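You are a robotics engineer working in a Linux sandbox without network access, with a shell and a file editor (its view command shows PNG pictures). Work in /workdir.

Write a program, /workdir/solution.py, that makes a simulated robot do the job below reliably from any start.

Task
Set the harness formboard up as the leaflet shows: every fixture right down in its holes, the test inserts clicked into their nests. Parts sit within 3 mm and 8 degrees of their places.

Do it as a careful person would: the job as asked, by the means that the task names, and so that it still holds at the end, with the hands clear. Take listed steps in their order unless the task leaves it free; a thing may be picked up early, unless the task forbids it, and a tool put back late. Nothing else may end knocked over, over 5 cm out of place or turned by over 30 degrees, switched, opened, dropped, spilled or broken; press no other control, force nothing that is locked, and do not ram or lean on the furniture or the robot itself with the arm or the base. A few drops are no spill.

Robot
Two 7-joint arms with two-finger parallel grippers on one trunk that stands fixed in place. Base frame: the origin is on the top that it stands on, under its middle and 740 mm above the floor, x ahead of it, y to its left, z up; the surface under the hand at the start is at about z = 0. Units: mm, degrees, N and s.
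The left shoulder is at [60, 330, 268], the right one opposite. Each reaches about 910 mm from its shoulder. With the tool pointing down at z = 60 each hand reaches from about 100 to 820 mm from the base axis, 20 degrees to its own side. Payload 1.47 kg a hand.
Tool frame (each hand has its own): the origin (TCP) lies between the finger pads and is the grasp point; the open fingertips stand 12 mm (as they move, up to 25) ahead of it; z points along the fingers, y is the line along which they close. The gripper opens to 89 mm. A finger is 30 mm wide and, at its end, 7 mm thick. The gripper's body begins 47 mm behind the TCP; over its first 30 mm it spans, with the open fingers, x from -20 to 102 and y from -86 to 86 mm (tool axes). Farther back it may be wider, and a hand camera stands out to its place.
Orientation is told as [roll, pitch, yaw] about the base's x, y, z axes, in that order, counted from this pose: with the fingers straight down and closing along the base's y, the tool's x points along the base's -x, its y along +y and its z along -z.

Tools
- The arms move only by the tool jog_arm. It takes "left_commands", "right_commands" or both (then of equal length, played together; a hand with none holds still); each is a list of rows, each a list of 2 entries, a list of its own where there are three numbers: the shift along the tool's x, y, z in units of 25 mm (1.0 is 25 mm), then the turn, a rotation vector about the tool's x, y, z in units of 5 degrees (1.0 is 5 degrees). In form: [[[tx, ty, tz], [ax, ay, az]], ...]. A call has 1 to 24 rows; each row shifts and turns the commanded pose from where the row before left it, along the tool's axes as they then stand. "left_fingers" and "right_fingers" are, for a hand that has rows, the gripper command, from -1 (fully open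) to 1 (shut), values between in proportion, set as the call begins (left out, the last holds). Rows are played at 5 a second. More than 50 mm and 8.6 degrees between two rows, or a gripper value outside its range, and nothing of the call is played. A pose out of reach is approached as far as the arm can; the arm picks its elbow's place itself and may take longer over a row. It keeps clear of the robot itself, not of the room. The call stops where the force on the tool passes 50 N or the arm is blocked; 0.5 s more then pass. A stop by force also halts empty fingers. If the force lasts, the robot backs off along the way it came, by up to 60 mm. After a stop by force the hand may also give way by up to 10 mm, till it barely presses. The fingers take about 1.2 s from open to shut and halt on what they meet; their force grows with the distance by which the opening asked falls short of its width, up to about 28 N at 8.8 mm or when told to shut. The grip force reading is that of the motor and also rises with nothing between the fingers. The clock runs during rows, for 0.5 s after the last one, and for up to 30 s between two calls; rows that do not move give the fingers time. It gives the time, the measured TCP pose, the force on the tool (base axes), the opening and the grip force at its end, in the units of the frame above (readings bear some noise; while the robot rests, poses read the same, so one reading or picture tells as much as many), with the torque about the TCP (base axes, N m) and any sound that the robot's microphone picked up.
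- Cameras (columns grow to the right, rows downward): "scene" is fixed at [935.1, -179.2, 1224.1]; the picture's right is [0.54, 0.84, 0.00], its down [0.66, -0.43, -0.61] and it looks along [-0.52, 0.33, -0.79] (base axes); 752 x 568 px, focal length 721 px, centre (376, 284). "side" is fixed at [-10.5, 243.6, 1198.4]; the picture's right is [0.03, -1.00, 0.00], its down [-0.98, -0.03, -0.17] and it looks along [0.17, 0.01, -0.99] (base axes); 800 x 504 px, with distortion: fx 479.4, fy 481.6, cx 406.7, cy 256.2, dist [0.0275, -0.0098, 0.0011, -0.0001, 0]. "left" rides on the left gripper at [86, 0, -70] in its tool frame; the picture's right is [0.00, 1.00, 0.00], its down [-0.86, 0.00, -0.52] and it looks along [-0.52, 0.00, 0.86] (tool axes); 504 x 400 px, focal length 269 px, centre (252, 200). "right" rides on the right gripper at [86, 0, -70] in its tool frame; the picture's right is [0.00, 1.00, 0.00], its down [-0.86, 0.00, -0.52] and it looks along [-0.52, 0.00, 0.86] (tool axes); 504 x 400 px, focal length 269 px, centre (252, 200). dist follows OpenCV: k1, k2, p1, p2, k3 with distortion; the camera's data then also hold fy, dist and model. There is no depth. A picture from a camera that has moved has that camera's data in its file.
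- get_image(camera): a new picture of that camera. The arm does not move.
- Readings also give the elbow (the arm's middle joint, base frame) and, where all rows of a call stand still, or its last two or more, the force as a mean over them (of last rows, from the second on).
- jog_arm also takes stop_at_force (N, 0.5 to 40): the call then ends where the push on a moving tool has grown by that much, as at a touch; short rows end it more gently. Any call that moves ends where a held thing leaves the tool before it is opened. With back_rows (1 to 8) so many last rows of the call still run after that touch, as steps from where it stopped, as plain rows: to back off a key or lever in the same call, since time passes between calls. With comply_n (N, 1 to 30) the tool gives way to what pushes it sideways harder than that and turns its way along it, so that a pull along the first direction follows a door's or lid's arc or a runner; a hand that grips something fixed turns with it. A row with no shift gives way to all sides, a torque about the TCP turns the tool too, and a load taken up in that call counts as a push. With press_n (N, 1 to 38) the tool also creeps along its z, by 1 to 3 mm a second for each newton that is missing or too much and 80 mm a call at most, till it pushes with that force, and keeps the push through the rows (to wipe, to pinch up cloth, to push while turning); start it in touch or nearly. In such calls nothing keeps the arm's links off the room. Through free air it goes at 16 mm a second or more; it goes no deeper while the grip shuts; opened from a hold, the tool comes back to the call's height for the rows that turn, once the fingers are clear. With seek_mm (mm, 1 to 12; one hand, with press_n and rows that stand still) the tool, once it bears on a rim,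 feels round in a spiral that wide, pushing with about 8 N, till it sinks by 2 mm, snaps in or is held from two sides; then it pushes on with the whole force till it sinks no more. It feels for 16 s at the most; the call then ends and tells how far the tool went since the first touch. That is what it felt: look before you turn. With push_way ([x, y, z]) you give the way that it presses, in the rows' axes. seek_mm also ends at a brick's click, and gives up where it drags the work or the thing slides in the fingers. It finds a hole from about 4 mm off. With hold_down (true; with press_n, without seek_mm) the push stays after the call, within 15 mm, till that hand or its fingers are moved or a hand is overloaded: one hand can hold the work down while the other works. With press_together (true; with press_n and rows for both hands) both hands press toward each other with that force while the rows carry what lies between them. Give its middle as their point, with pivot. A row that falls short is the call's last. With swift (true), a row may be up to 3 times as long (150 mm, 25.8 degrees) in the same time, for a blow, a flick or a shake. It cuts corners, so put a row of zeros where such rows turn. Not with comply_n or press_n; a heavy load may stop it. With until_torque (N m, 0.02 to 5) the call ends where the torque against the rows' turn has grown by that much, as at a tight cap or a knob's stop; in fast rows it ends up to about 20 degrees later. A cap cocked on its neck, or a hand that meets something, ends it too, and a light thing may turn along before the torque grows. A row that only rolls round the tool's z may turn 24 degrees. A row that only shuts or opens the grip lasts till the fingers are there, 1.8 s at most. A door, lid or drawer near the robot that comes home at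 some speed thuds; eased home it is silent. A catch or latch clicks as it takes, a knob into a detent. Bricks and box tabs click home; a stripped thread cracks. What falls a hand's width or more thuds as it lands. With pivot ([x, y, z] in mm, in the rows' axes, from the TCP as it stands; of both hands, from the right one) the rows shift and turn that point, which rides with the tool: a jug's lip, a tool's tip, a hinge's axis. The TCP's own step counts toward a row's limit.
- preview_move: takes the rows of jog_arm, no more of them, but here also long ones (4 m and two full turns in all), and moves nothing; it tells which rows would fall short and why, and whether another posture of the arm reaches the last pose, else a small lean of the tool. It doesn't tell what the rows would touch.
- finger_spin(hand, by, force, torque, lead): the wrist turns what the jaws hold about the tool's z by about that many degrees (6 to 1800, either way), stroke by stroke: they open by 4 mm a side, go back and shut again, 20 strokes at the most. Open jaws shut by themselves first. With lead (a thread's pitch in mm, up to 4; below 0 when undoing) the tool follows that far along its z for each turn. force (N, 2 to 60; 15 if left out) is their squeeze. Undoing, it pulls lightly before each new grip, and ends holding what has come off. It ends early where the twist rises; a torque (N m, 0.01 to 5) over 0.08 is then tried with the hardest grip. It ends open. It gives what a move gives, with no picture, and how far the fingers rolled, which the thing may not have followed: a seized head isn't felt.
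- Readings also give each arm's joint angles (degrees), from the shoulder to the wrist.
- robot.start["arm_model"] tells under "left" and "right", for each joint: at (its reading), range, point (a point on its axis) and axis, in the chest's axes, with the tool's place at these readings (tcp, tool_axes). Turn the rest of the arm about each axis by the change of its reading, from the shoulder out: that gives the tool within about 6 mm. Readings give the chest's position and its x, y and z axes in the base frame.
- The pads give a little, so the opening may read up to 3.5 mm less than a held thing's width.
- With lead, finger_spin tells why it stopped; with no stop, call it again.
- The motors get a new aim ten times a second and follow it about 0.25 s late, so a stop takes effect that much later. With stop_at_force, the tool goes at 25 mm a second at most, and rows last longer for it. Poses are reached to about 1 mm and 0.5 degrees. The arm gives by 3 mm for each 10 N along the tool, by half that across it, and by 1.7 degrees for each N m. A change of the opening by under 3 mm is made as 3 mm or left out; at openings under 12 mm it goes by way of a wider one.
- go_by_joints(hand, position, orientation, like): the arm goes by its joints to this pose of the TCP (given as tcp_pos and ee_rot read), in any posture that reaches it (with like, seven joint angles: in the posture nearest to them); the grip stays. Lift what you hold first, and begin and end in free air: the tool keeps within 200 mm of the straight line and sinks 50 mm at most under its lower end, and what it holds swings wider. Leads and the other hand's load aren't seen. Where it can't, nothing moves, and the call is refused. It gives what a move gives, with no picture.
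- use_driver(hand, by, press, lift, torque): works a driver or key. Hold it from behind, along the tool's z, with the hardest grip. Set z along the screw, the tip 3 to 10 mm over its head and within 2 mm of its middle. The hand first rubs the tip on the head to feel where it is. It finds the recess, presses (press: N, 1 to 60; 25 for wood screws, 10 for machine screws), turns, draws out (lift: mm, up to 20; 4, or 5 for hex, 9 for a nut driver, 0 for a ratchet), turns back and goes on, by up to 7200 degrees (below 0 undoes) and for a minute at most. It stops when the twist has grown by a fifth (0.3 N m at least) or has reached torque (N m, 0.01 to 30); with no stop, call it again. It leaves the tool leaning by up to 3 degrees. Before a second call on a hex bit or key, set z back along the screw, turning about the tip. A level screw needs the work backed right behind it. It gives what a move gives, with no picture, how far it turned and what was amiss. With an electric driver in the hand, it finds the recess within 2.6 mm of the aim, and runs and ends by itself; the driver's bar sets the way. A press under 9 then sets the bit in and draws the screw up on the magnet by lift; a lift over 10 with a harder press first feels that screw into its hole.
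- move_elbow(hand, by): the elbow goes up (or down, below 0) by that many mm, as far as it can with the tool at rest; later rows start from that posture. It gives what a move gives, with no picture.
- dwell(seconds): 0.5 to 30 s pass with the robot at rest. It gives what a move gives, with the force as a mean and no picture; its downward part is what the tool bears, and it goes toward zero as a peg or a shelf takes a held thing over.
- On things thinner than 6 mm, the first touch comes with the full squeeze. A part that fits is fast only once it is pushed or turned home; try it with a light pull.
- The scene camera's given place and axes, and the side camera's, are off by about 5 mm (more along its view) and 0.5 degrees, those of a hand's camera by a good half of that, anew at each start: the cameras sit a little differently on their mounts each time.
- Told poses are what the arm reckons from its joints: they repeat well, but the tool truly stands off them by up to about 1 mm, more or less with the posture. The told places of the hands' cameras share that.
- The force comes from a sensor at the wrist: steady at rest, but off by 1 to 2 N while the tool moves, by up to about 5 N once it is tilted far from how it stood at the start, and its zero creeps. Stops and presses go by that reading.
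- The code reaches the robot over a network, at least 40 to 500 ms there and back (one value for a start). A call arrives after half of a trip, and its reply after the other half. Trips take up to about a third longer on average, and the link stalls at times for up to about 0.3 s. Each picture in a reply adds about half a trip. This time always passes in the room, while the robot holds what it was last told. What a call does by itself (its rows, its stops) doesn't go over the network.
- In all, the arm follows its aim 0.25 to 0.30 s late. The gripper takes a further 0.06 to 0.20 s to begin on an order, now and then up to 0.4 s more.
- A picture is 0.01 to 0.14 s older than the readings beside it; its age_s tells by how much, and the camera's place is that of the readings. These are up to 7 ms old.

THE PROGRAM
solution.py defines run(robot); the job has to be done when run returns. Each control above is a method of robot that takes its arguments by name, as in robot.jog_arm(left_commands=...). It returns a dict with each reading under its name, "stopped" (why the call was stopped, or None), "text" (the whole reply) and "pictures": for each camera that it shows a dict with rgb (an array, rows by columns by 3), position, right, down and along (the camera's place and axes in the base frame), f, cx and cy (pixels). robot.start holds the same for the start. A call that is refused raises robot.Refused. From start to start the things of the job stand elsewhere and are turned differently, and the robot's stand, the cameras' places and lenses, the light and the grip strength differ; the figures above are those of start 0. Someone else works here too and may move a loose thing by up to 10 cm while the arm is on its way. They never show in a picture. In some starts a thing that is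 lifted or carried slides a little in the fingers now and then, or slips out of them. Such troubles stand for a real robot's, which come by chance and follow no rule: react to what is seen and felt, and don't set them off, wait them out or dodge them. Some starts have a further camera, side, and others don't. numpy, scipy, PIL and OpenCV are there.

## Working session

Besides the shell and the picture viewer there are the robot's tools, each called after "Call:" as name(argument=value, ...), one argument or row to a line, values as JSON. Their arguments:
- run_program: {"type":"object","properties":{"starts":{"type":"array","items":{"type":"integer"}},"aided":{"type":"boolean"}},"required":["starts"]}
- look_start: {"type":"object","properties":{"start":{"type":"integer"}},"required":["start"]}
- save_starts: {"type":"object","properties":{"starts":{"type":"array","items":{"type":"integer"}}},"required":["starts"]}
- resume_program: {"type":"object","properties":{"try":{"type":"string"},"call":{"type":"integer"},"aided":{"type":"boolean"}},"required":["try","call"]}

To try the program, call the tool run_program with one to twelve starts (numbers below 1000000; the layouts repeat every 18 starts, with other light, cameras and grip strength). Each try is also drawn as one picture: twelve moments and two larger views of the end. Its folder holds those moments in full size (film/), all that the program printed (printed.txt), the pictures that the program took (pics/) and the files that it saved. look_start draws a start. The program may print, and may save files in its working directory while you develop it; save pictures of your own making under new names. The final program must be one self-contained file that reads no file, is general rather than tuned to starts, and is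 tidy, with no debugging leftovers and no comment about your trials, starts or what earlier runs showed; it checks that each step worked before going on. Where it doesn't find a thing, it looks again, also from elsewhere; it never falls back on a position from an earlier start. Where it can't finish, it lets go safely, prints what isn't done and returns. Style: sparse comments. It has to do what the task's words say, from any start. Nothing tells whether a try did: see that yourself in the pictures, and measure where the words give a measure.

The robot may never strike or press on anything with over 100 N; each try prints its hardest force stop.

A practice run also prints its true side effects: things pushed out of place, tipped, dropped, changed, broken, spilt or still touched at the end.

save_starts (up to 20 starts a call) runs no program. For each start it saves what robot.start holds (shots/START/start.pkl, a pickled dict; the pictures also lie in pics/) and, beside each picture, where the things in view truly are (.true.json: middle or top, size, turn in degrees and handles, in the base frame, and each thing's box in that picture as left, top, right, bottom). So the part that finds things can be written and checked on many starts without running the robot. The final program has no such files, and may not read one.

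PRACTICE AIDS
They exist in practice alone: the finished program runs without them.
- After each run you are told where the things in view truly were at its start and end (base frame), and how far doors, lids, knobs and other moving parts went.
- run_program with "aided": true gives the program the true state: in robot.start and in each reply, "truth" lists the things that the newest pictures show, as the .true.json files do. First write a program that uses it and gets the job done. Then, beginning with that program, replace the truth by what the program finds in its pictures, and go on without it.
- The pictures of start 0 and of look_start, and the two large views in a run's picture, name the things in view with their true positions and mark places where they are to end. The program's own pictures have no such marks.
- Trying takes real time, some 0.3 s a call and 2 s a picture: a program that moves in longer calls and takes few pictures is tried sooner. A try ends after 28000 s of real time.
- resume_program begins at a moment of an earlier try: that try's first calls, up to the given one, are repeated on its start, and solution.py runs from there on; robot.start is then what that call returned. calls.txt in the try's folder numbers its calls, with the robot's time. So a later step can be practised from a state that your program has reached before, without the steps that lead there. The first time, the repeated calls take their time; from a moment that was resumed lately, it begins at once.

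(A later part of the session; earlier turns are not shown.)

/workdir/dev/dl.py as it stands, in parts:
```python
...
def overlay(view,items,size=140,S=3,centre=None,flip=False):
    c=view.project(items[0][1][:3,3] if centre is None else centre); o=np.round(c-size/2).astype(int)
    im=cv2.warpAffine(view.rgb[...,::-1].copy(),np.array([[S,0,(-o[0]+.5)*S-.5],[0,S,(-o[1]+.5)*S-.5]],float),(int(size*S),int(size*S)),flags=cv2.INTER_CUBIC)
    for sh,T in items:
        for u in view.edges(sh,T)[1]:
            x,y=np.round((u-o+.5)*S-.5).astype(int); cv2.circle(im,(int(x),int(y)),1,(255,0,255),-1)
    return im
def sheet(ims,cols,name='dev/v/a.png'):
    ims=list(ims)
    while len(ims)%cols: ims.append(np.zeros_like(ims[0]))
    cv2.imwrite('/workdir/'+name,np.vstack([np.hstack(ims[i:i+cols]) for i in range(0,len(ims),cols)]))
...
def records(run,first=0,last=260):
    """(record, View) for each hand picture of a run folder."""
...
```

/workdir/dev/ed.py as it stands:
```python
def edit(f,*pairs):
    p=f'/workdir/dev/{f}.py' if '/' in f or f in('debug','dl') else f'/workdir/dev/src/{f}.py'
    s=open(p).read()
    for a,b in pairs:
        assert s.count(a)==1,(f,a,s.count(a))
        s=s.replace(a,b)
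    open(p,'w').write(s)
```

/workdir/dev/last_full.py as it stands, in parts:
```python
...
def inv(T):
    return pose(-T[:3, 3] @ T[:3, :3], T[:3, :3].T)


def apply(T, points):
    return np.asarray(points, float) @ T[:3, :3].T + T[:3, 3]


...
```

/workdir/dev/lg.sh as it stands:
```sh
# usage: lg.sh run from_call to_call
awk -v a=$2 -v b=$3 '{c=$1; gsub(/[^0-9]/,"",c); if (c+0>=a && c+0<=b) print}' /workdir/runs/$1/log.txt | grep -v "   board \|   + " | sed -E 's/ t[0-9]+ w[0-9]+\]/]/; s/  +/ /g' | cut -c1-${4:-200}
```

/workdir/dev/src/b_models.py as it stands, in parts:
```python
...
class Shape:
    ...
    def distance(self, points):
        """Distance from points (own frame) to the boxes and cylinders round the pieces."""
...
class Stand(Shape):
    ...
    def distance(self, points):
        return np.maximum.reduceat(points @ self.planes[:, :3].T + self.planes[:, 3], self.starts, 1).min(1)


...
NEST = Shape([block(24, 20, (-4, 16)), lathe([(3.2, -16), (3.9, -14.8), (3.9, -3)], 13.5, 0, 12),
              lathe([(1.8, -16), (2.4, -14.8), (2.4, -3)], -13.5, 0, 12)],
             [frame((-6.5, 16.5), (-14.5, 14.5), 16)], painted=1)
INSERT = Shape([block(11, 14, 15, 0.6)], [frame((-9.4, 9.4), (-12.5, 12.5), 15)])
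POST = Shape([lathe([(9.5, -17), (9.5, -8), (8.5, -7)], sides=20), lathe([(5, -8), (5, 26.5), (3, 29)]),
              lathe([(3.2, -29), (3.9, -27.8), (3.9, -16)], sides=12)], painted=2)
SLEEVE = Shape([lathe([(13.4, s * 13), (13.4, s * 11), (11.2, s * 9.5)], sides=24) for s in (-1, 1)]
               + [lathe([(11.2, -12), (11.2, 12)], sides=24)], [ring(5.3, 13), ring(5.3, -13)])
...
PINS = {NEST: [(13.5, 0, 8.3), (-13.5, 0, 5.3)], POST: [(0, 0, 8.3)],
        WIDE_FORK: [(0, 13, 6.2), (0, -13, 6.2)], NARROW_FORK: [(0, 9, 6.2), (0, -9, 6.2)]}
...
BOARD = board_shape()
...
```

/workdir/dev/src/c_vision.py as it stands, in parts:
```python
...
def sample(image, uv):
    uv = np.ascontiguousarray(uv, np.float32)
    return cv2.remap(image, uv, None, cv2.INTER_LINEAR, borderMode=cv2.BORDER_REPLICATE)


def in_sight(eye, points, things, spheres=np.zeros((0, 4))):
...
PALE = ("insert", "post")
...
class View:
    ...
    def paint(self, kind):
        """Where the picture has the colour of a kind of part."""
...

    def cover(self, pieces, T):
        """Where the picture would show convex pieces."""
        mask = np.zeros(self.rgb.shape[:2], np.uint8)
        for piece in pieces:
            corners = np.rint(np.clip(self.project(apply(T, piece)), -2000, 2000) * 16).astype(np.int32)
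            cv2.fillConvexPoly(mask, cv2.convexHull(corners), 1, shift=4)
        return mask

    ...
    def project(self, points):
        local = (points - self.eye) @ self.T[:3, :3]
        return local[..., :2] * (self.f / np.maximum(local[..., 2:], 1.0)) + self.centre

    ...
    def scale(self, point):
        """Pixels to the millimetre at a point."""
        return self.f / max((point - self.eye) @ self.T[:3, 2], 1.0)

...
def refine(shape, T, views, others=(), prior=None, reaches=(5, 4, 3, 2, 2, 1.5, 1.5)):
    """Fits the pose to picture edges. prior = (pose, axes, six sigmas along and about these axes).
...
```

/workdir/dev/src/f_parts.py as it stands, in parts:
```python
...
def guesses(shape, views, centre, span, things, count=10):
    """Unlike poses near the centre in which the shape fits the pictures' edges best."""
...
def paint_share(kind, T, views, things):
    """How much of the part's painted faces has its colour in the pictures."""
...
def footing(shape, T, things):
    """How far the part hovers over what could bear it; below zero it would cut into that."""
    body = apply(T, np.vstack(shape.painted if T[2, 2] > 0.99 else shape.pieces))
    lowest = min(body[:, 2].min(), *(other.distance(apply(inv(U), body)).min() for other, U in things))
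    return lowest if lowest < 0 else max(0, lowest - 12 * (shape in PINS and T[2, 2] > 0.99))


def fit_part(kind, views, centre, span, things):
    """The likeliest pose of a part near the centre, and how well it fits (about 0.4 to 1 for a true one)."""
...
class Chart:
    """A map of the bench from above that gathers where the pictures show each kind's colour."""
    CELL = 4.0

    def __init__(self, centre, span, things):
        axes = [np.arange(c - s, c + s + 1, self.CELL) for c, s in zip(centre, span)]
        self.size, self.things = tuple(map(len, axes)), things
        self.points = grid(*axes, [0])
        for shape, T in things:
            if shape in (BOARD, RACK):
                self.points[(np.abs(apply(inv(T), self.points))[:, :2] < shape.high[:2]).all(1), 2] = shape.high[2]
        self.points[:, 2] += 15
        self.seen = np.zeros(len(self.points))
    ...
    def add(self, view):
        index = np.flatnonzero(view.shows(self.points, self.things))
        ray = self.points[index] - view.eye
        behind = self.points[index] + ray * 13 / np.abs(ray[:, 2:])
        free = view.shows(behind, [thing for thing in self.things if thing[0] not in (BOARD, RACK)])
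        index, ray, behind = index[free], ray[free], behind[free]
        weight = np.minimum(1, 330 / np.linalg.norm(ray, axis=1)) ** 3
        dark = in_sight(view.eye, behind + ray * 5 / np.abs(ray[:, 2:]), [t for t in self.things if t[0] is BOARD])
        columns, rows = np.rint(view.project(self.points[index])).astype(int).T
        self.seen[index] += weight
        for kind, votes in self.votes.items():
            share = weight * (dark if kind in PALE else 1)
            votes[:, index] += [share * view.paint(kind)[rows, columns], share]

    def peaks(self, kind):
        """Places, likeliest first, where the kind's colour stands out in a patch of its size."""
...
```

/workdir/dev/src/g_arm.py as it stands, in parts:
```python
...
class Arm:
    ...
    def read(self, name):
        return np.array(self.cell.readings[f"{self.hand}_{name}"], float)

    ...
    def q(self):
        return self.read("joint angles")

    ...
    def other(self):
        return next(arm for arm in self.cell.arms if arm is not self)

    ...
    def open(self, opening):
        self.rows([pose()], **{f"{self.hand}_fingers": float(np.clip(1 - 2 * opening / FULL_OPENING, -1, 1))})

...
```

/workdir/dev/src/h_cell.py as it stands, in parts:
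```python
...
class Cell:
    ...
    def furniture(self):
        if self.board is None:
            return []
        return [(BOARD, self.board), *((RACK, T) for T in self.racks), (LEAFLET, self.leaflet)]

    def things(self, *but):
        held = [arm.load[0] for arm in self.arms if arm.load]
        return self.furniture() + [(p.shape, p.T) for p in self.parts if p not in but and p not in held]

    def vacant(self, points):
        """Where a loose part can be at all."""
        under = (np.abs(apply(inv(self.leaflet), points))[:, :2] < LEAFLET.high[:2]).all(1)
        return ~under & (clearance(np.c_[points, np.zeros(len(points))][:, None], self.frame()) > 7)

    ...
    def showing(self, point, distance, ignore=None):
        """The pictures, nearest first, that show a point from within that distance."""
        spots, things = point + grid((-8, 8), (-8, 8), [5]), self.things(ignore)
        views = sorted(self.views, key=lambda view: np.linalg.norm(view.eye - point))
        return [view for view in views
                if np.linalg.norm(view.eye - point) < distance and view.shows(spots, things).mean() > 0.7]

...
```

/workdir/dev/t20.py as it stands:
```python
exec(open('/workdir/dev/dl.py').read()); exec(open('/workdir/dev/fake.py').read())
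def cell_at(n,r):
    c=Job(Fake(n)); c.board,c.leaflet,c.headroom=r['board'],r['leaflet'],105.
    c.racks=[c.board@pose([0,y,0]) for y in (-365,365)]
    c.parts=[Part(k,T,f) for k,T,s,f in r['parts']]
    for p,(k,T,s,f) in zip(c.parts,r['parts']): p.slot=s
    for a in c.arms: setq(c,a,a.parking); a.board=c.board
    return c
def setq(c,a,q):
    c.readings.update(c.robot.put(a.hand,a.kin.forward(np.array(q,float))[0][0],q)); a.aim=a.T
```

```bash
cd /workdir; for n in 1 2 4 5 6 7 10 12; do grep REFUSED runs/017_start$n/log.txt | sed -E "s/ t[0-9]+ w[0-9]+\]/]/; s/REFUSED go_by_joints//; s/; nothing moved//; s/'(hand|position|orientation|like)': //g; s/\.0//g" | cut -c1-170| awk -v n=$n '{k=$0; sub(/^[^]]*\]/,"",k); if(!(k in s)){s[k]=1; print n, $0}}' | head -7; done; for n in 1 2 4 6 7 12; do echo $n; grep TROUBLE runs/017_start$n/log.txt | head -12 | sed -E "s/ p[0-9]+ t[0-9]+ w[0-9]+\] TROUBLE/]/" | cut -c1-70 | tr '\n' ';'; echo; done
```

```text
1 [c635 p109]     it found no way there {'left', [325, 285, 133], [-0, -45, 90], [38, -9, 0, 149, -35, 75, -32]}
5 [c627 p127]     it found no way there {'right', [-97, -24, 785], [-64, -12, -160], [117, -34, 1, 83, -2, 66, 105]}
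5 [c635 p128]     it found no way there {'right', [-60, 2, 791], [-59, 13, -152], [109, -27, 0, 72, 1, 75, 74]}
5 [c636 p128]     it found no way there {'right', [-52, 5, 790], [5, 60, -64], [108, -27, -0, 72, 2, 75, -5]}
5 [c637 p128]     it found no way there {'right', [-47, 26, 779], [5, 63, -68], [108, -30, -0, 81, -2, 66, -2]}
5 [c4969 p1176]     it found no way there {'right', [0, -170, 784], [50, -49, 51], [114, -53, 1, 85, -5, 83, -142]}
5 [c4970 p1176]     it found no way there {'right', [-60, -178, 711], [43, -33, 63], [129, -53, 2, 91, -5, 89, -127]}
6 [c493 p79]     it found no way there {'left', [292, -197, 134], [1, -35, 165], [57, 49, 0, 62, 22, 96, 38]}
6 [c1531 p302]     it found no way there {'left', [244, -158, 148], [-24, -30, -23], [59, 6, 1, 137, -78, -3, -71]}
1
[c337] the insert met something over its seat;[c343] the insert has swung in the hand;[c349] the insert has swung in the hand;[c355] the insert has swung in the hand;[c389] the insert was not gripped;[c440] the insert can't be put there as it is held;[c445] the insert has swung in the hand;[c635] go_by_joints was refused: it found no way there; nothing moved;[c869] the orange fork did not come up;
2
[c399] the insert can't be put there as it is held;[c446] the insert can't be put there as it is held;[c738] the post is not right down in its seat;[c839] the post was not gripped;[c1073] no clear way for the arm;[c1076] no clear way for the arm;[c1077] no clear way for the arm;[c1078] no clear way for the arm;[c1079] no clear way for the arm;[c1080] no clear way for the arm;[c1081] no clear way for the arm;[c1082] no clear way for the arm;
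4
[c361] the right arm was stopped on its way: stopped (right hand): the;
6
[c493] go_by_joints was refused: it found no way there; nothing moved;[c556] the post is not right down in its seat;[c731] no clear way for the arm;[c746] the post was not gripped;[c876] the post was not gripped;[c1069] the post is no longer where it was;[c1303] the post is no longer where it was;[c1531] go_by_joints was refused: it found no way there; nothing moved;[c1592] the post is not right down in its seat;[c1762] the post is no longer where it was;[c1956] no clear way for the arm;[c1957] no clear way for the arm;
7
[c367] the insert can't be put there as it is held;[c675] the orange fork was not gripped;[c709] the orange fork can't be put there as it is held;
12
[c494] the post did not come up;[c672] the orange fork was not gripped;
```

```bash
cd /workdir; sh dev/lg.sh 017_start1 315 470 130 | grep -v "mouth"; echo; sh dev/lg.sh 017_start1 860 885 190;  echo; sh dev/lg.sh 017_start12 480 510 190; echo;  sh dev/lg.sh 017_start7 665 712 130
```

```text
[c317 p62] pick insert right 28 6.0 tilt 45 seen [-0.75 0.26 0.28] 0.3 0.86 0.97 
[c324 p62] grasp True [-0.02 0.7 -0.05] 27.9
[c331 p63] load [-0.34 -0.15 0.13] [-0.44 -0.32 0.35] 0.71
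[c333 p63] lower [ 0.11 0.11 13.52] True height 1.82 rise 2.0 [0.2 0. 0.4]
[c335 p64] load [-28.84 0.14 -17.09] [ 0.15 -30.76 0.31] 0.57
[c335 p64] in [ 0.51 -7.98 34.43] 30.93
[c337 p64] TROUBLE the insert met something over its seat
[c343 p65] load [26.65 -0.14 20.12] [ 0.4 31.77 -0.58] 0.6
[c343 p65] TROUBLE the insert has swung in the hand
[c349 p66] load [-0.42 -0.26 -2.48] [ 0.12 -10.76 0.27] 0.6
[c349 p66] TROUBLE the insert has swung in the hand
[c355 p67] load [1.53 0.04 4.76] [ 0.02 24.47 -0.05] 0.6
[c355 p67] TROUBLE the insert has swung in the hand
[c361 p68] load [ 0.59 0.2 -0.92] [-0.37 1.27 -0.06] 0.78
[c363 p68] down [-0.1 0.28 -0.41] [-0.7 -0.5 1.2]
[c373 p70] inspect insert [ 535. -259.58 10.98] -> [ 532.5 -262.89 12.27] 0.75 2
[c376 p71] plan insert [ 532.19 -263.25 11.28] [ 1. 0. -0.] slot 5 cost 3.1
[c381 p72] pick insert right 28 6.0 tilt 45 seen [-0.12 0.13 0.27] 0.6 0.82 0.97 
[c388 p72] grasp True [ 0.31 -0. -0.22] 0.0
[c389 p72] TROUBLE the insert was not gripped
[c398 p74] inspect insert [ 532.19 -263.25 11.28] -> [ 507.6 -233.83 17.17] 0.07 2
[c412 p78] inspect insert [ 10.83 -252.78 15.9 ] -> [ -2.44 -248.35 22.88] 0.12 2
[c418 p80] inspect insert [ 481.11 -214.25 13.92] -> [ 481.02 -214.05 12.57] 0.74 2
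[c421 p81] plan insert [ 480.74 -214.24 11.37] [1. 0. 0.] slot 5 cost 3.1
[c426 p82] pick insert right 28 6.0 tilt 45 seen [-0.44 -0.48 0.24] 0.5 0.72 0.96 
[c431 p82] grasp True [-0.07 -0.2 -0.61] 27.9
[c438 p83] load [2.68 0. 2.57] [-0.25 19.36 0.03] 0.63
[c440 p83] TROUBLE the insert can't be put there as it is held
[c445 p84] load [-3.52 -0.16 -0.92] [ 0.16 -18.54 -0.01] 0.76
[c445 p84] TROUBLE the insert has swung in the hand
[c451 p85] load [-1.64 -0.21 2.66] [ 0.19 0.49 -0.05] 0.74
[c453 p85] down [ 0.18 0.08 -0.16] [-0.1 0. 0.3]
[c463 p87] inspect insert [ 520.11 -439.93 15.2 ] -> [ 523.31 -439.32 17.26] 0.73 2
[c463 p87] plan insert [ 523.29 -439.51 15.61] [-0. 0. 1.] slot 4 cost 0.8
[c468 p88] pick insert right 22 6.0 tilt 0 seen [ 0.12 -0.56 0.16] 0.7 0.55 0.27 

[c860 p139] sits orange fork 1 [-0.08 -0.41 -0.32] 0.45 0.61
[c860 p139] plan orange fork [123.98 399.24 31.57] [ 0. -0. 1.] slot 10 cost 3.4
[c864 p140] pick orange fork left 16 6.0 tilt 30 seen [ 0.21 -0.36 0.04] 0.4 0.81 0.75 
[c868 p140] grasp True [-0.41 0.22 -0.33] 16.0
[c869 p140] TROUBLE the orange fork did not come up
[c877 p141] load [-0.33 0.14 0.36] [ 1.17 -1.1 -0.03] 0.67
[c879 p141] down [ 0.07 -0.47 2.68] [-1.2 0.3 1.8]

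[c483 p85] sits post 1 [ 0. -0.07 -0.29] 0.68 0.77
[c483 p85] plan post [402.5 406.54 21.06] [0.07 0.77 0.64] slot 7 cost 1.9
[c488 p86] pick post left 10 6.0 tilt 35 seen [0.23 0.54 0.05] 0.2 0.62 0.81 
[c493 p86] grasp True [-0.28 0.01 0.82] 9.7
[c494 p86] * jog_arm stopped: stopped in row 5 (left hand): the held thing left the tool; the commanded pose is now the measured one heard: None
[c494 p86] TROUBLE the post did not come up
[c509 p90] inspect post [400.22 414.53 33.9 ] -> [402.06 406.44 21.02] 0.52 2
[c509 p90] plan post [402.06 406.44 21.02] [-0.11 0.75 0.65] slot 7 cost 1.9

[c670 p100] pick orange fork left 38 6.0 tilt 0 seen [-0.39 -0.28 -0.04] 0.1 0.79 0.7 
[c674 p100] grasp True [ 0.38 0.15 -0.3 ] 0.0
[c675 p100] TROUBLE the orange fork was not gripped
[c683 p102] inspect orange fork [431.68 295.83 8. ] -> [414.64 308.04 22.97] 0.04 2
[c695 p106] inspect orange fork [504.2 345.99 6.23] -> [504.44 344.96 7.93] 0.57 2
[c695 p106] plan orange fork [504.46 344.98 7.99] [ 1. -0. -0.] slot 10 cost 5.9
[c700 p107] pick orange fork left 38 6.0 tilt 45 seen [ 0.05 -0.79 -0.06] 0.1 0.78 0.83 
[c707 p107] grasp True [-0.74 0.03 -0.47] 38.0
[c709 p107] TROUBLE the orange fork can't be put there as it is held
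```

```bash
cd /workdir; grep -E "^\[c(868|869|870|871) " runs/017_start1/log.txt | cut -c1-420; grep -E "^\[c(70[7-9]) " runs/017_start7/log.txt | cut -c1-200;  grep -E "lower|seek| in " /tmp/st.txt | awk '/lower/{l=$0} /seek/{print l " || " $0}' | sed -E 's/\[c[0-9]+ p[0-9]+\]//g' | cut -c1-130; grep load /tmp/st.txt | python -c "
import sys,re,numpy as np
a=np.array([[float(x) for x in re.findall(r'-?\d+\.?\d*',l.split('load')[1])] for l in sys.stdin])
s=np.hypot(a[:,0],a[:,2]); w=abs(a[:,4])
print(len(a),np.percentile(s,(50,70,80,85,90,95)),np.percentile(w,(50,70,80,85,90,95)),np.percentile(a[:,6],(1,5,20,50)))"
```

```text
[c868 p140 t1596 w1645]    + jog_arm {"left joints allow a turn about the tool's z of": '[140.0, -160.0]'}
[c868 p140 t1598 w1645]   grasp True [-0.41  0.22 -0.33] 16.0
[c869 p140 t1598 w1647]    + jog_arm {"left joints allow a turn about the tool's z of": '[140.0, -160.0]', 'stopped in row 5 (left hand)': "the force on the tool changed by as much as was asked; the commanded pose now lies on the row's line, as far along as the tool got"}
[c869 p140 t1600 w1647] TROUBLE the orange fork did not come up
[c870 p140 t1600 w1648]    + jog_arm {"left joints allow a turn about the tool's z of": '[150.0, -160.0]'}
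[c871 p140 t1602 w1650]    + jog_arm {"left joints allow a turn about the tool's z of": '[140.0, -170.0]'}
[c707 p107 t1230 w1323]    + jog_arm {"left joints allow a turn about the tool's z of": '[360.0, -70.0]'}
[c707 p107 t1232 w1323]   grasp True [-0.74  0.03 -0.47] 38.0
[c708 p107 t1232 w1325]    + jog_arm {"left joints allow a turn about the tool's z of": '[360.0, -20.0]'}
[c709 p107 t1234 w1327]    + jog_arm {"left joints allow a turn about the tool's z of": '[360.0, -20.0]'}
[c709 p107 t1235 w1327] TROUBLE the orange fork can't be put there as it is held
 lower [ 0.16 0.22 14.2 ] False height 11.4 rise 0.5 [-0.1 -0.3 0.7] ||  seek [-0.34 -0.68 0.2 ]
 lower [ 0.56 -0.26 14.14] False height 11.24 rise 0.5 [0.2 0.1 1. ] ||  seek [-0.54 0.04 -0.56]
 lower [ 0.19 0.49 14.09] False height 9.69 rise 0.5 [ 0.1 0.3 -0.3] ||  seek [-0.01 -0.31 -0.51]
 lower [-0.33 0.44 14.47] False height 10.77 rise 0.5 [ 0.7 -0.5 0.2] ||  seek [ 0.67 -0.56 -1.03]
 lower [ 0.58 -0.37 14.5 ] False height 10.6 rise 0.5 [-0.7 0.2 0.2] ||  seek [-0.02 0.13 0.1 ]
 lower [ 0.17 -0.16 14.49] False height 9.59 rise 0.5 [-0.7 0.4 -0.3] ||  seek [-0.93 1.14 -0.31]
 lower [ 0.14 0.33 13.7 ] False height 11.0 rise 2.0 [ 0.3 -0.2 -0.4] ||  seek [ 0.34 -1.37 1.2 ]
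 lower [ 0.32 0.03 13.9 ] False height 10.7 rise 0.5 [-0.2 0.2 0.2] ||  seek [-2.08 1.73 5.3 ]
 lower [ 0.34 0.23 14.93] False height 12.63 rise 3.1 [-0.5 0.5 -0.3] ||  seek [-3.16 -2.17 7.23]
 lower [ 0.31 0.5 14.45] False height 10.35 rise 0.5 [0.7 0.6 0.2] ||  seek [-1.19 -0.1 -0.25]
 lower [ 0.42 -0.06 13.22] False height 9.52 rise 2.0 [ 0.3 0.7 -0.6] ||  seek [-1.98 -0.86 0.72]
 lower [-0.07 0.38 14.29] False height 9.79 rise 0.5 [-0.6 -0.8 -0.4] ||  seek [-1.27 0.08 -0.81]
 lower [-0.21 -0.47 13.45] False height 10.05 rise 2.0 [-3.6 -3.1 1.6] ||  seek [-1.01 0.33 0.95]
 lower [-0.02 0.4 13.93] False height 9.53 rise 5 [-0.8 -1.8 0.2] ||  seek [-2.62 4.3 -0.97]
 lower [ 0.35 -0.32 14.13] False height 9.83 rise 0.5 [ 1. 0.3 -0.8] ||  seek [ 0.15 -0.62 -0.17]
 lower [ 0.07 -0.72 15.18] False height 9.88 rise 0.5 [ 0.6 -0.7 -0.3] ||  seek [-0.43 -2.22 -0.42]
 lower [ 0.21 -0.68 14.22] False height 10.62 rise 0.5 [-0.5 0.5 0.8] ||  seek [-1.99 2.82 -1.68]
 lower [-0.04 0.07 14.68] False height 10.48 rise 0.5 [ 2.5 1.8 -0.8] ||  seek [-0.54 -0.53 -0.62]
 lower [ 0.06 0.69 14.34] False height 12.04 rise 0.5 [ 0.2 -0.3 0.1] ||  seek [ 0.66 -1.61 0.14]
 lower [ 0.21 -0.26 13.44] False height 10.94 rise 2.12 [-0.4 1.3 0.2] ||  seek [-0.79 3.24 0.74]
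 lower [-0.3 0.15 38.02] False height 37.12 rise 0.5 [ 0.2 -0.4 0.1] ||  seek [-0.3 0.35 37.22]
 lower [-0.14 -0.4 38.68] False height 37.98 rise 0.5 [ 0. -0.7 0.2] ||  seek [ 1.46 2.7 38.28]
 lower [ 0.43 0.82 14.7 ] False height 10.8 rise 4.32 [ 0. -1.1 0. ] ||  seek [-0.17 -1.38 2.5 ]
 lower [-0.23 0.29 14.76] False height 9.96 rise 5.99 [-0.3 -0.6 0.1] ||  seek [ 0.47 -1.51 4.46]
222 [0.40136056 0.67806894 0.97616597 1.27908545 1.64312095 3.57971249] [ 0.49    1.044   1.384   1.607   2.644  11.1685] [0.4584 0.54   0.6    0.69  ]
```

```bash
cd /workdir; cat > /tmp/v8.py <<'E'
exec(open('/workdir/dev/dl.py').read())
ims=[]
for run,ps in (('017_start2',(124,125,127)),('017_start6',(89,90,92)),('017_start5',(75,78)),('017_start12',(140,141)),('017_start7',(130,131))):
    for r in records(run,min(ps),max(ps)):
        if r['n'] in ps:
            v=r['view']
            smooth = cv2.GaussianBlur(v.rgb, (0, 0), 0.8).astype(np.float32)
            smooth *= np.float32(1 + (v.gain - 1) * np.clip((255 - smooth) / 25, 0, 1)) / 255
            w=(smooth[...,0]-smooth[...,2])/(smooth[...,0]+.04)
            g=cv2.applyColorMap(np.clip(w*255/0.2,0,255).astype(np.uint8),cv2.COLORMAP_JET)
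            ims+=[cv2.resize(v.rgb[...,::-1],(252,200)),cv2.resize(g,(252,200))]
sheet(ims,6)
E
python /tmp/v8.py
```

```text
(no output)
```

View /workdir/dev/v/a.png

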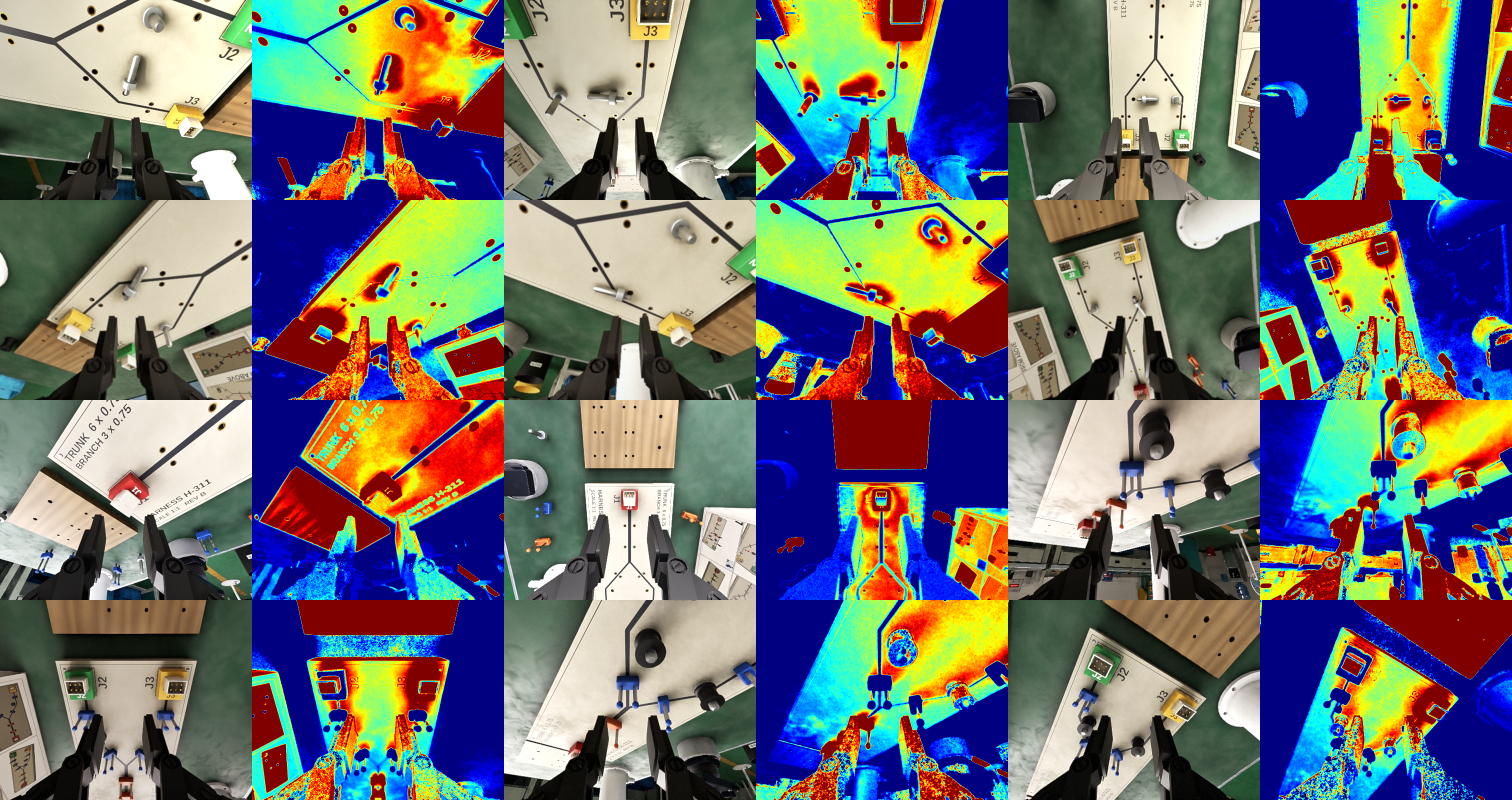

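```bash
cd /workdir; python - <<'E'
exec(open('dev/ed.py').read())
edit('c_vision',('''    def cover(self, pieces, T):''','''    def shade(self):
        """Where the picture is darker than round about, thin lines aside."""
        grey = cv2.morphologyEx(self.tone.mean(2), cv2.MORPH_CLOSE, np.ones((9, 9)))
        return grey < 0.94 * cv2.morphologyEx(grey, cv2.MORPH_CLOSE, np.ones((61, 61)))

    def cover(self, pieces, T):'''))
edit('f_parts',('''        dark = in_sight(view.eye, behind + ray * 5 / np.abs(ray[:, 2:]), [t for t in self.things if t[0] is BOARD])
''','''        paper = ~in_sight(view.eye, behind + ray * 5 / np.abs(ray[:, 2:]), [t for t in self.things if t[0] is BOARD])
'''),('''        for kind, votes in self.votes.items():
            share = weight * (dark if kind in PALE else 1)
            votes[:, index] += [share * view.paint(kind)[rows, columns], share]
''','''        shade = view.shade()[rows, columns]
        for kind, votes in self.votes.items():
            votes[:, index] += [weight * np.where(paper & (kind in PALE), shade, view.paint(kind)[rows, columns]), weight]
'''),('''shows each kind's colour."""
    CELL''','''shows each kind's colour.

    On the pale board, pale parts show by their shadows instead."""
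    CELL''') if False else ('''show each kind's colour."""
    CELL''','''show each kind's colour.

    On the pale board, pale parts show by their shadows instead."""
    CELL'''),
('''    body = apply(T, np.vstack(shape.painted if T[2, 2] > 0.99 else shape.pieces))
    lowest = min(body[:, 2].min(), *(other.distance(apply(inv(U), body)).min() for other, U in things))
    return lowest if lowest < 0 else max(0, lowest - 12 * (shape in PINS and T[2, 2] > 0.99))
''','''    def least(pieces, things):
        points = apply(T, np.vstack(pieces))
        return min(points[:, 2].min(), *(other.distance(apply(inv(U), points)).min() for other, U in things))

    solid = [(other, U) for other, U in things if (shape, other) not in ((INSERT, NEST), (SLEEVE, POST))]
    return min(0, least(shape.painted, solid)) + max(0, least(shape.pieces, things))
'''))
E
grep -n "painted" dev/src/b_models.py | head -4
cat > /tmp/v9.py <<'E'
exec(open('/workdir/dev/t20.py').read())
for n,ps in ((2,(127,128,129)),(2,range(127,140)),(6,(92,93)),(6,range(92,101)),(5,range(78,82))):
    R=[r for r in records(f'017_start{n}',min(ps),max(ps)) if r['n'] in ps]
    c=cell_at(n,R[0]); chart=Chart([335,c.board[1,3]],(375,655),c.furniture())
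    c.views=[r['view'] for r in R]
    for v in c.views: chart.add(v)
    kind='insert' if n==5 else 'post'
    pk=chart.peaks(kind); pk=pk[c.vacant(pk)]
    pk=[p for p in pk if all(np.linalg.norm((p-q.place)[:2])>14 for q in c.parts)][:10]
    out=[]
    for p in pk:
        vs=c.showing(p,600)[:3]
        if vs:
            T,f=fit_part(kind,vs,p+5*Z,16,c.things()); out.append((p.round().tolist(),T[:3,3].round().tolist(),round(float(f),2)))
    print(n,len(R)); [print('   ',o) for o in out]
E
python /tmp/v9.py
```

```text
43:    """Convex pieces (the first `painted` bear the colour) and drawn marks, sampled for matching with pictures."""
45:    def __init__(self, pieces, marks=(), painted=None, spacing=1.5, detail=64, bold=1.0):
46:        self.pieces, self.painted, self.detail = pieces, pieces[:painted], detail
130:    return Shape([base, *caps, *prongs, *pins], painted=3)
2 3
    ([376.0, -11.0, 43.0], [379.0, 8.0, 43.0], 0.56)
    ([328.0, 1.0, 43.0], [308.0, 9.0, 33.0], 0.55)
    ([432.0, -259.0, 31.0], [444.0, -245.0, 28.0], 0.12)
    ([416.0, -95.0, 43.0], [428.0, -97.0, 45.0], 0.38)
    ([412.0, -127.0, 43.0], [416.0, -140.0, 57.0], 0.41)
    ([708.0, -139.0, 15.0], [708.0, -135.0, 34.0], -0.2)
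    ([288.0, 21.0, 43.0], [308.0, 11.0, 39.0], 0.63)
    ([276.0, -115.0, 43.0], [280.0, -105.0, 52.0], 0.16)
2 13
    ([-40.0, 365.0, 15.0], [-21.0, 363.0, 18.0], 0.2)
    ([84.0, 549.0, 15.0], [101.0, 544.0, 18.0], 0.13)
    ([-40.0, 397.0, 15.0], [-46.0, 398.0, 18.0], 0.32)
    ([64.0, 573.0, 15.0], [83.0, 578.0, 17.0], 0.01)
    ([-40.0, 233.0, 15.0], [-48.0, 259.0, 14.0], 0.39)
    ([-36.0, 465.0, 15.0], [-28.0, 468.0, 15.0], 0.2)
    ([344.0, 261.0, 43.0], [338.0, 257.0, 48.0], 0.14)
6 2
    ([252.0, -158.0, 43.0], [263.0, -167.0, 39.0], 0.43)
    ([268.0, -202.0, 43.0], [268.0, -193.0, 55.0], 0.32)
    ([224.0, -314.0, 43.0], [222.0, -331.0, 38.0], 0.2)
    ([416.0, -286.0, 43.0], [424.0, -291.0, 50.0], 0.38)
    ([276.0, -298.0, 43.0], [282.0, -301.0, 48.0], 0.14)
    ([244.0, -286.0, 43.0], [244.0, -272.0, 32.0], -0.12)
    ([300.0, 94.0, 43.0], [288.0, 94.0, 47.0], 0.29)
    ([248.0, -330.0, 43.0], [230.0, -330.0, 40.0], 0.05)
    ([8.0, 90.0, 15.0], [18.0, 86.0, 14.0], 0.25)
    ([44.0, 162.0, 15.0], [56.0, 177.0, 29.0], 0.42)
6 9
    ([436.0, 66.0, 43.0], [421.0, 64.0, 36.0], 0.31)
    ([120.0, 226.0, 15.0], [98.0, 241.0, 31.0], -0.16)
    ([264.0, -206.0, 43.0], [266.0, -189.0, 37.0], 0.23)
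    ([224.0, -310.0, 43.0], [218.0, -329.0, 38.0], 0.19)
    ([52.0, 18.0, 15.0], [37.0, 27.0, 12.0], 0.35)
    ([-28.0, 422.0, 15.0], [-37.0, 435.0, 29.0], 0.03)
    ([288.0, 362.0, 15.0], [269.0, 369.0, 12.0], 0.45)
5 4
    ([328.0, -425.0, 43.0], [325.0, -409.0, 54.0], 0.55)
    ([260.0, -77.0, 43.0], [270.0, -60.0, 38.0], 0.35)
    ([204.0, -425.0, 43.0], [200.0, -452.0, 59.0], 0.63)
    ([228.0, 179.0, 31.0], [211.0, 167.0, 49.0], 0.07)
    ([296.0, -41.0, 43.0], [283.0, -57.0, 64.0], 0.34)
```

```bash
cd /workdir; python - <<'E'
exec(open('dev/ed.py').read())
edit('f_parts',('''        shade = view.shade()[rows, columns]
''','''        shade = sample(view.shade(), view.project(self.points[index] - 11 * Z)[None])[0] if len(index) else 0
'''))
edit('c_vision',('''        return grey < 0.94 * cv2.morphologyEx(grey, cv2.MORPH_CLOSE, np.ones((61, 61)))''','''        return np.float32(grey < 0.94 * cv2.morphologyEx(grey, cv2.MORPH_CLOSE, np.ones((61, 61))))'''))
E
cat > /tmp/v10.py <<'E'
exec(open('/workdir/dev/t20.py').read())
R=records('017_start6',88,100); R=[r for r in R if r['view']]
c=cell_at(6,R[4]); cen=np.array([266,-185,40.]); vs=[r['view'] for r in R[:4]]; th=c.things()
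for G in guesses(POST,vs[1:],cen,20,th):
    V,s=refine(POST,G,vs[1:],th); print('   ',G[:3,3],G[:3,2],'->',V[:3,3],V[:3,2],round(s,2),round(paint_share('post',V,vs,th),2),round(footing(POST,V,th),1))
T,f=fit_part('post',vs[1:],cen,20,th); print(T[:3,3],f)
ims=[]
for v in vs:
    s=v.scale(cen); ims.append(cv2.resize(overlay(v,[(POST,T)],size=int(90*s),S=400/int(90*s),centre=cen),(400,400)))
for n,ps in ((2,range(127,140)),(6,range(92,101))):
    R=[r for r in records(f'017_start{n}',min(ps),max(ps)) if r['n'] in ps]
    c=cell_at(n,R[0]); chart=Chart([335,c.board[1,3]],(375,655),c.furniture())
    for r in R: chart.add(r['view'])
    hit,total=chart.votes['post'].reshape(2,*chart.size)
    im=cv2.applyColorMap((255*hit/(total+.08)).astype(np.uint8),cv2.COLORMAP_JET)
    im=cv2.resize(im,(800,400)); ims+=[im[:,:400],im[:,400:]]
sheet(ims,4)
E
python /tmp/v10.py
```

```text
    [ 262. -167.   38.] [-0.29  0.94 -0.18] -> [ 263.23 -166.12   36.68] [-0.3   0.94 -0.16] 0.53 0.68 -0.6
    [ 264. -169.   30.] [-0.23  0.81 -0.53] -> [ 264.76 -169.29   30.58] [-0.23  0.85 -0.47] 0.29 0.53 -6.2
    [ 266. -167.   32.] [-0.25  0.97  0.04] -> [ 265.36 -166.75   32.84] [-0.3   0.96 -0.02] 0.36 0.63 -3.8
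    [ 258. -169.   32.] [-0.51  0.79 -0.35] -> [ 260.29 -168.95   32.43] [-0.43  0.84 -0.34] 0.35 0.46 -3.7
    [ 262. -169.   40.] [-0.38  0.87  0.31] -> [ 262.9  -168.47   38.56] [-0.4   0.87  0.28] 0.29 0.56 -3.4
    [ 268. -173.   28.] [-0.14  0.73 -0.67] -> [ 268.32 -171.93   29.44] [-0.07  0.81 -0.59] 0.31 0.5 -10.0
    [ 260. -205.   28.] [-0.14 -0.99  0.01] -> [ 259.57 -204.68   28.2 ] [-0.11 -0.99 -0.  ] 0.24 0.04 -3.9
    [ 270. -189.   46.] [ 0.28 -0.84  0.47] -> [ 269.9  -189.43   45.44] [ 0.25 -0.86  0.43] 0.27 0.41 1.5
    [ 256. -165.   20.] [-0.19  0.95  0.26] -> [ 258.12 -167.33   22.93] [-0.2   0.97  0.11] 0.26 0.33 -8.3
    [ 258. -193.   22.] [ 0.1  -0.91  0.41] -> [ 253.76 -194.67   21.59] [ 0.16 -0.95  0.27] 0.29 0.07 -9.6
[ 263.23 -166.12   36.68] 0.5333567465333277
```

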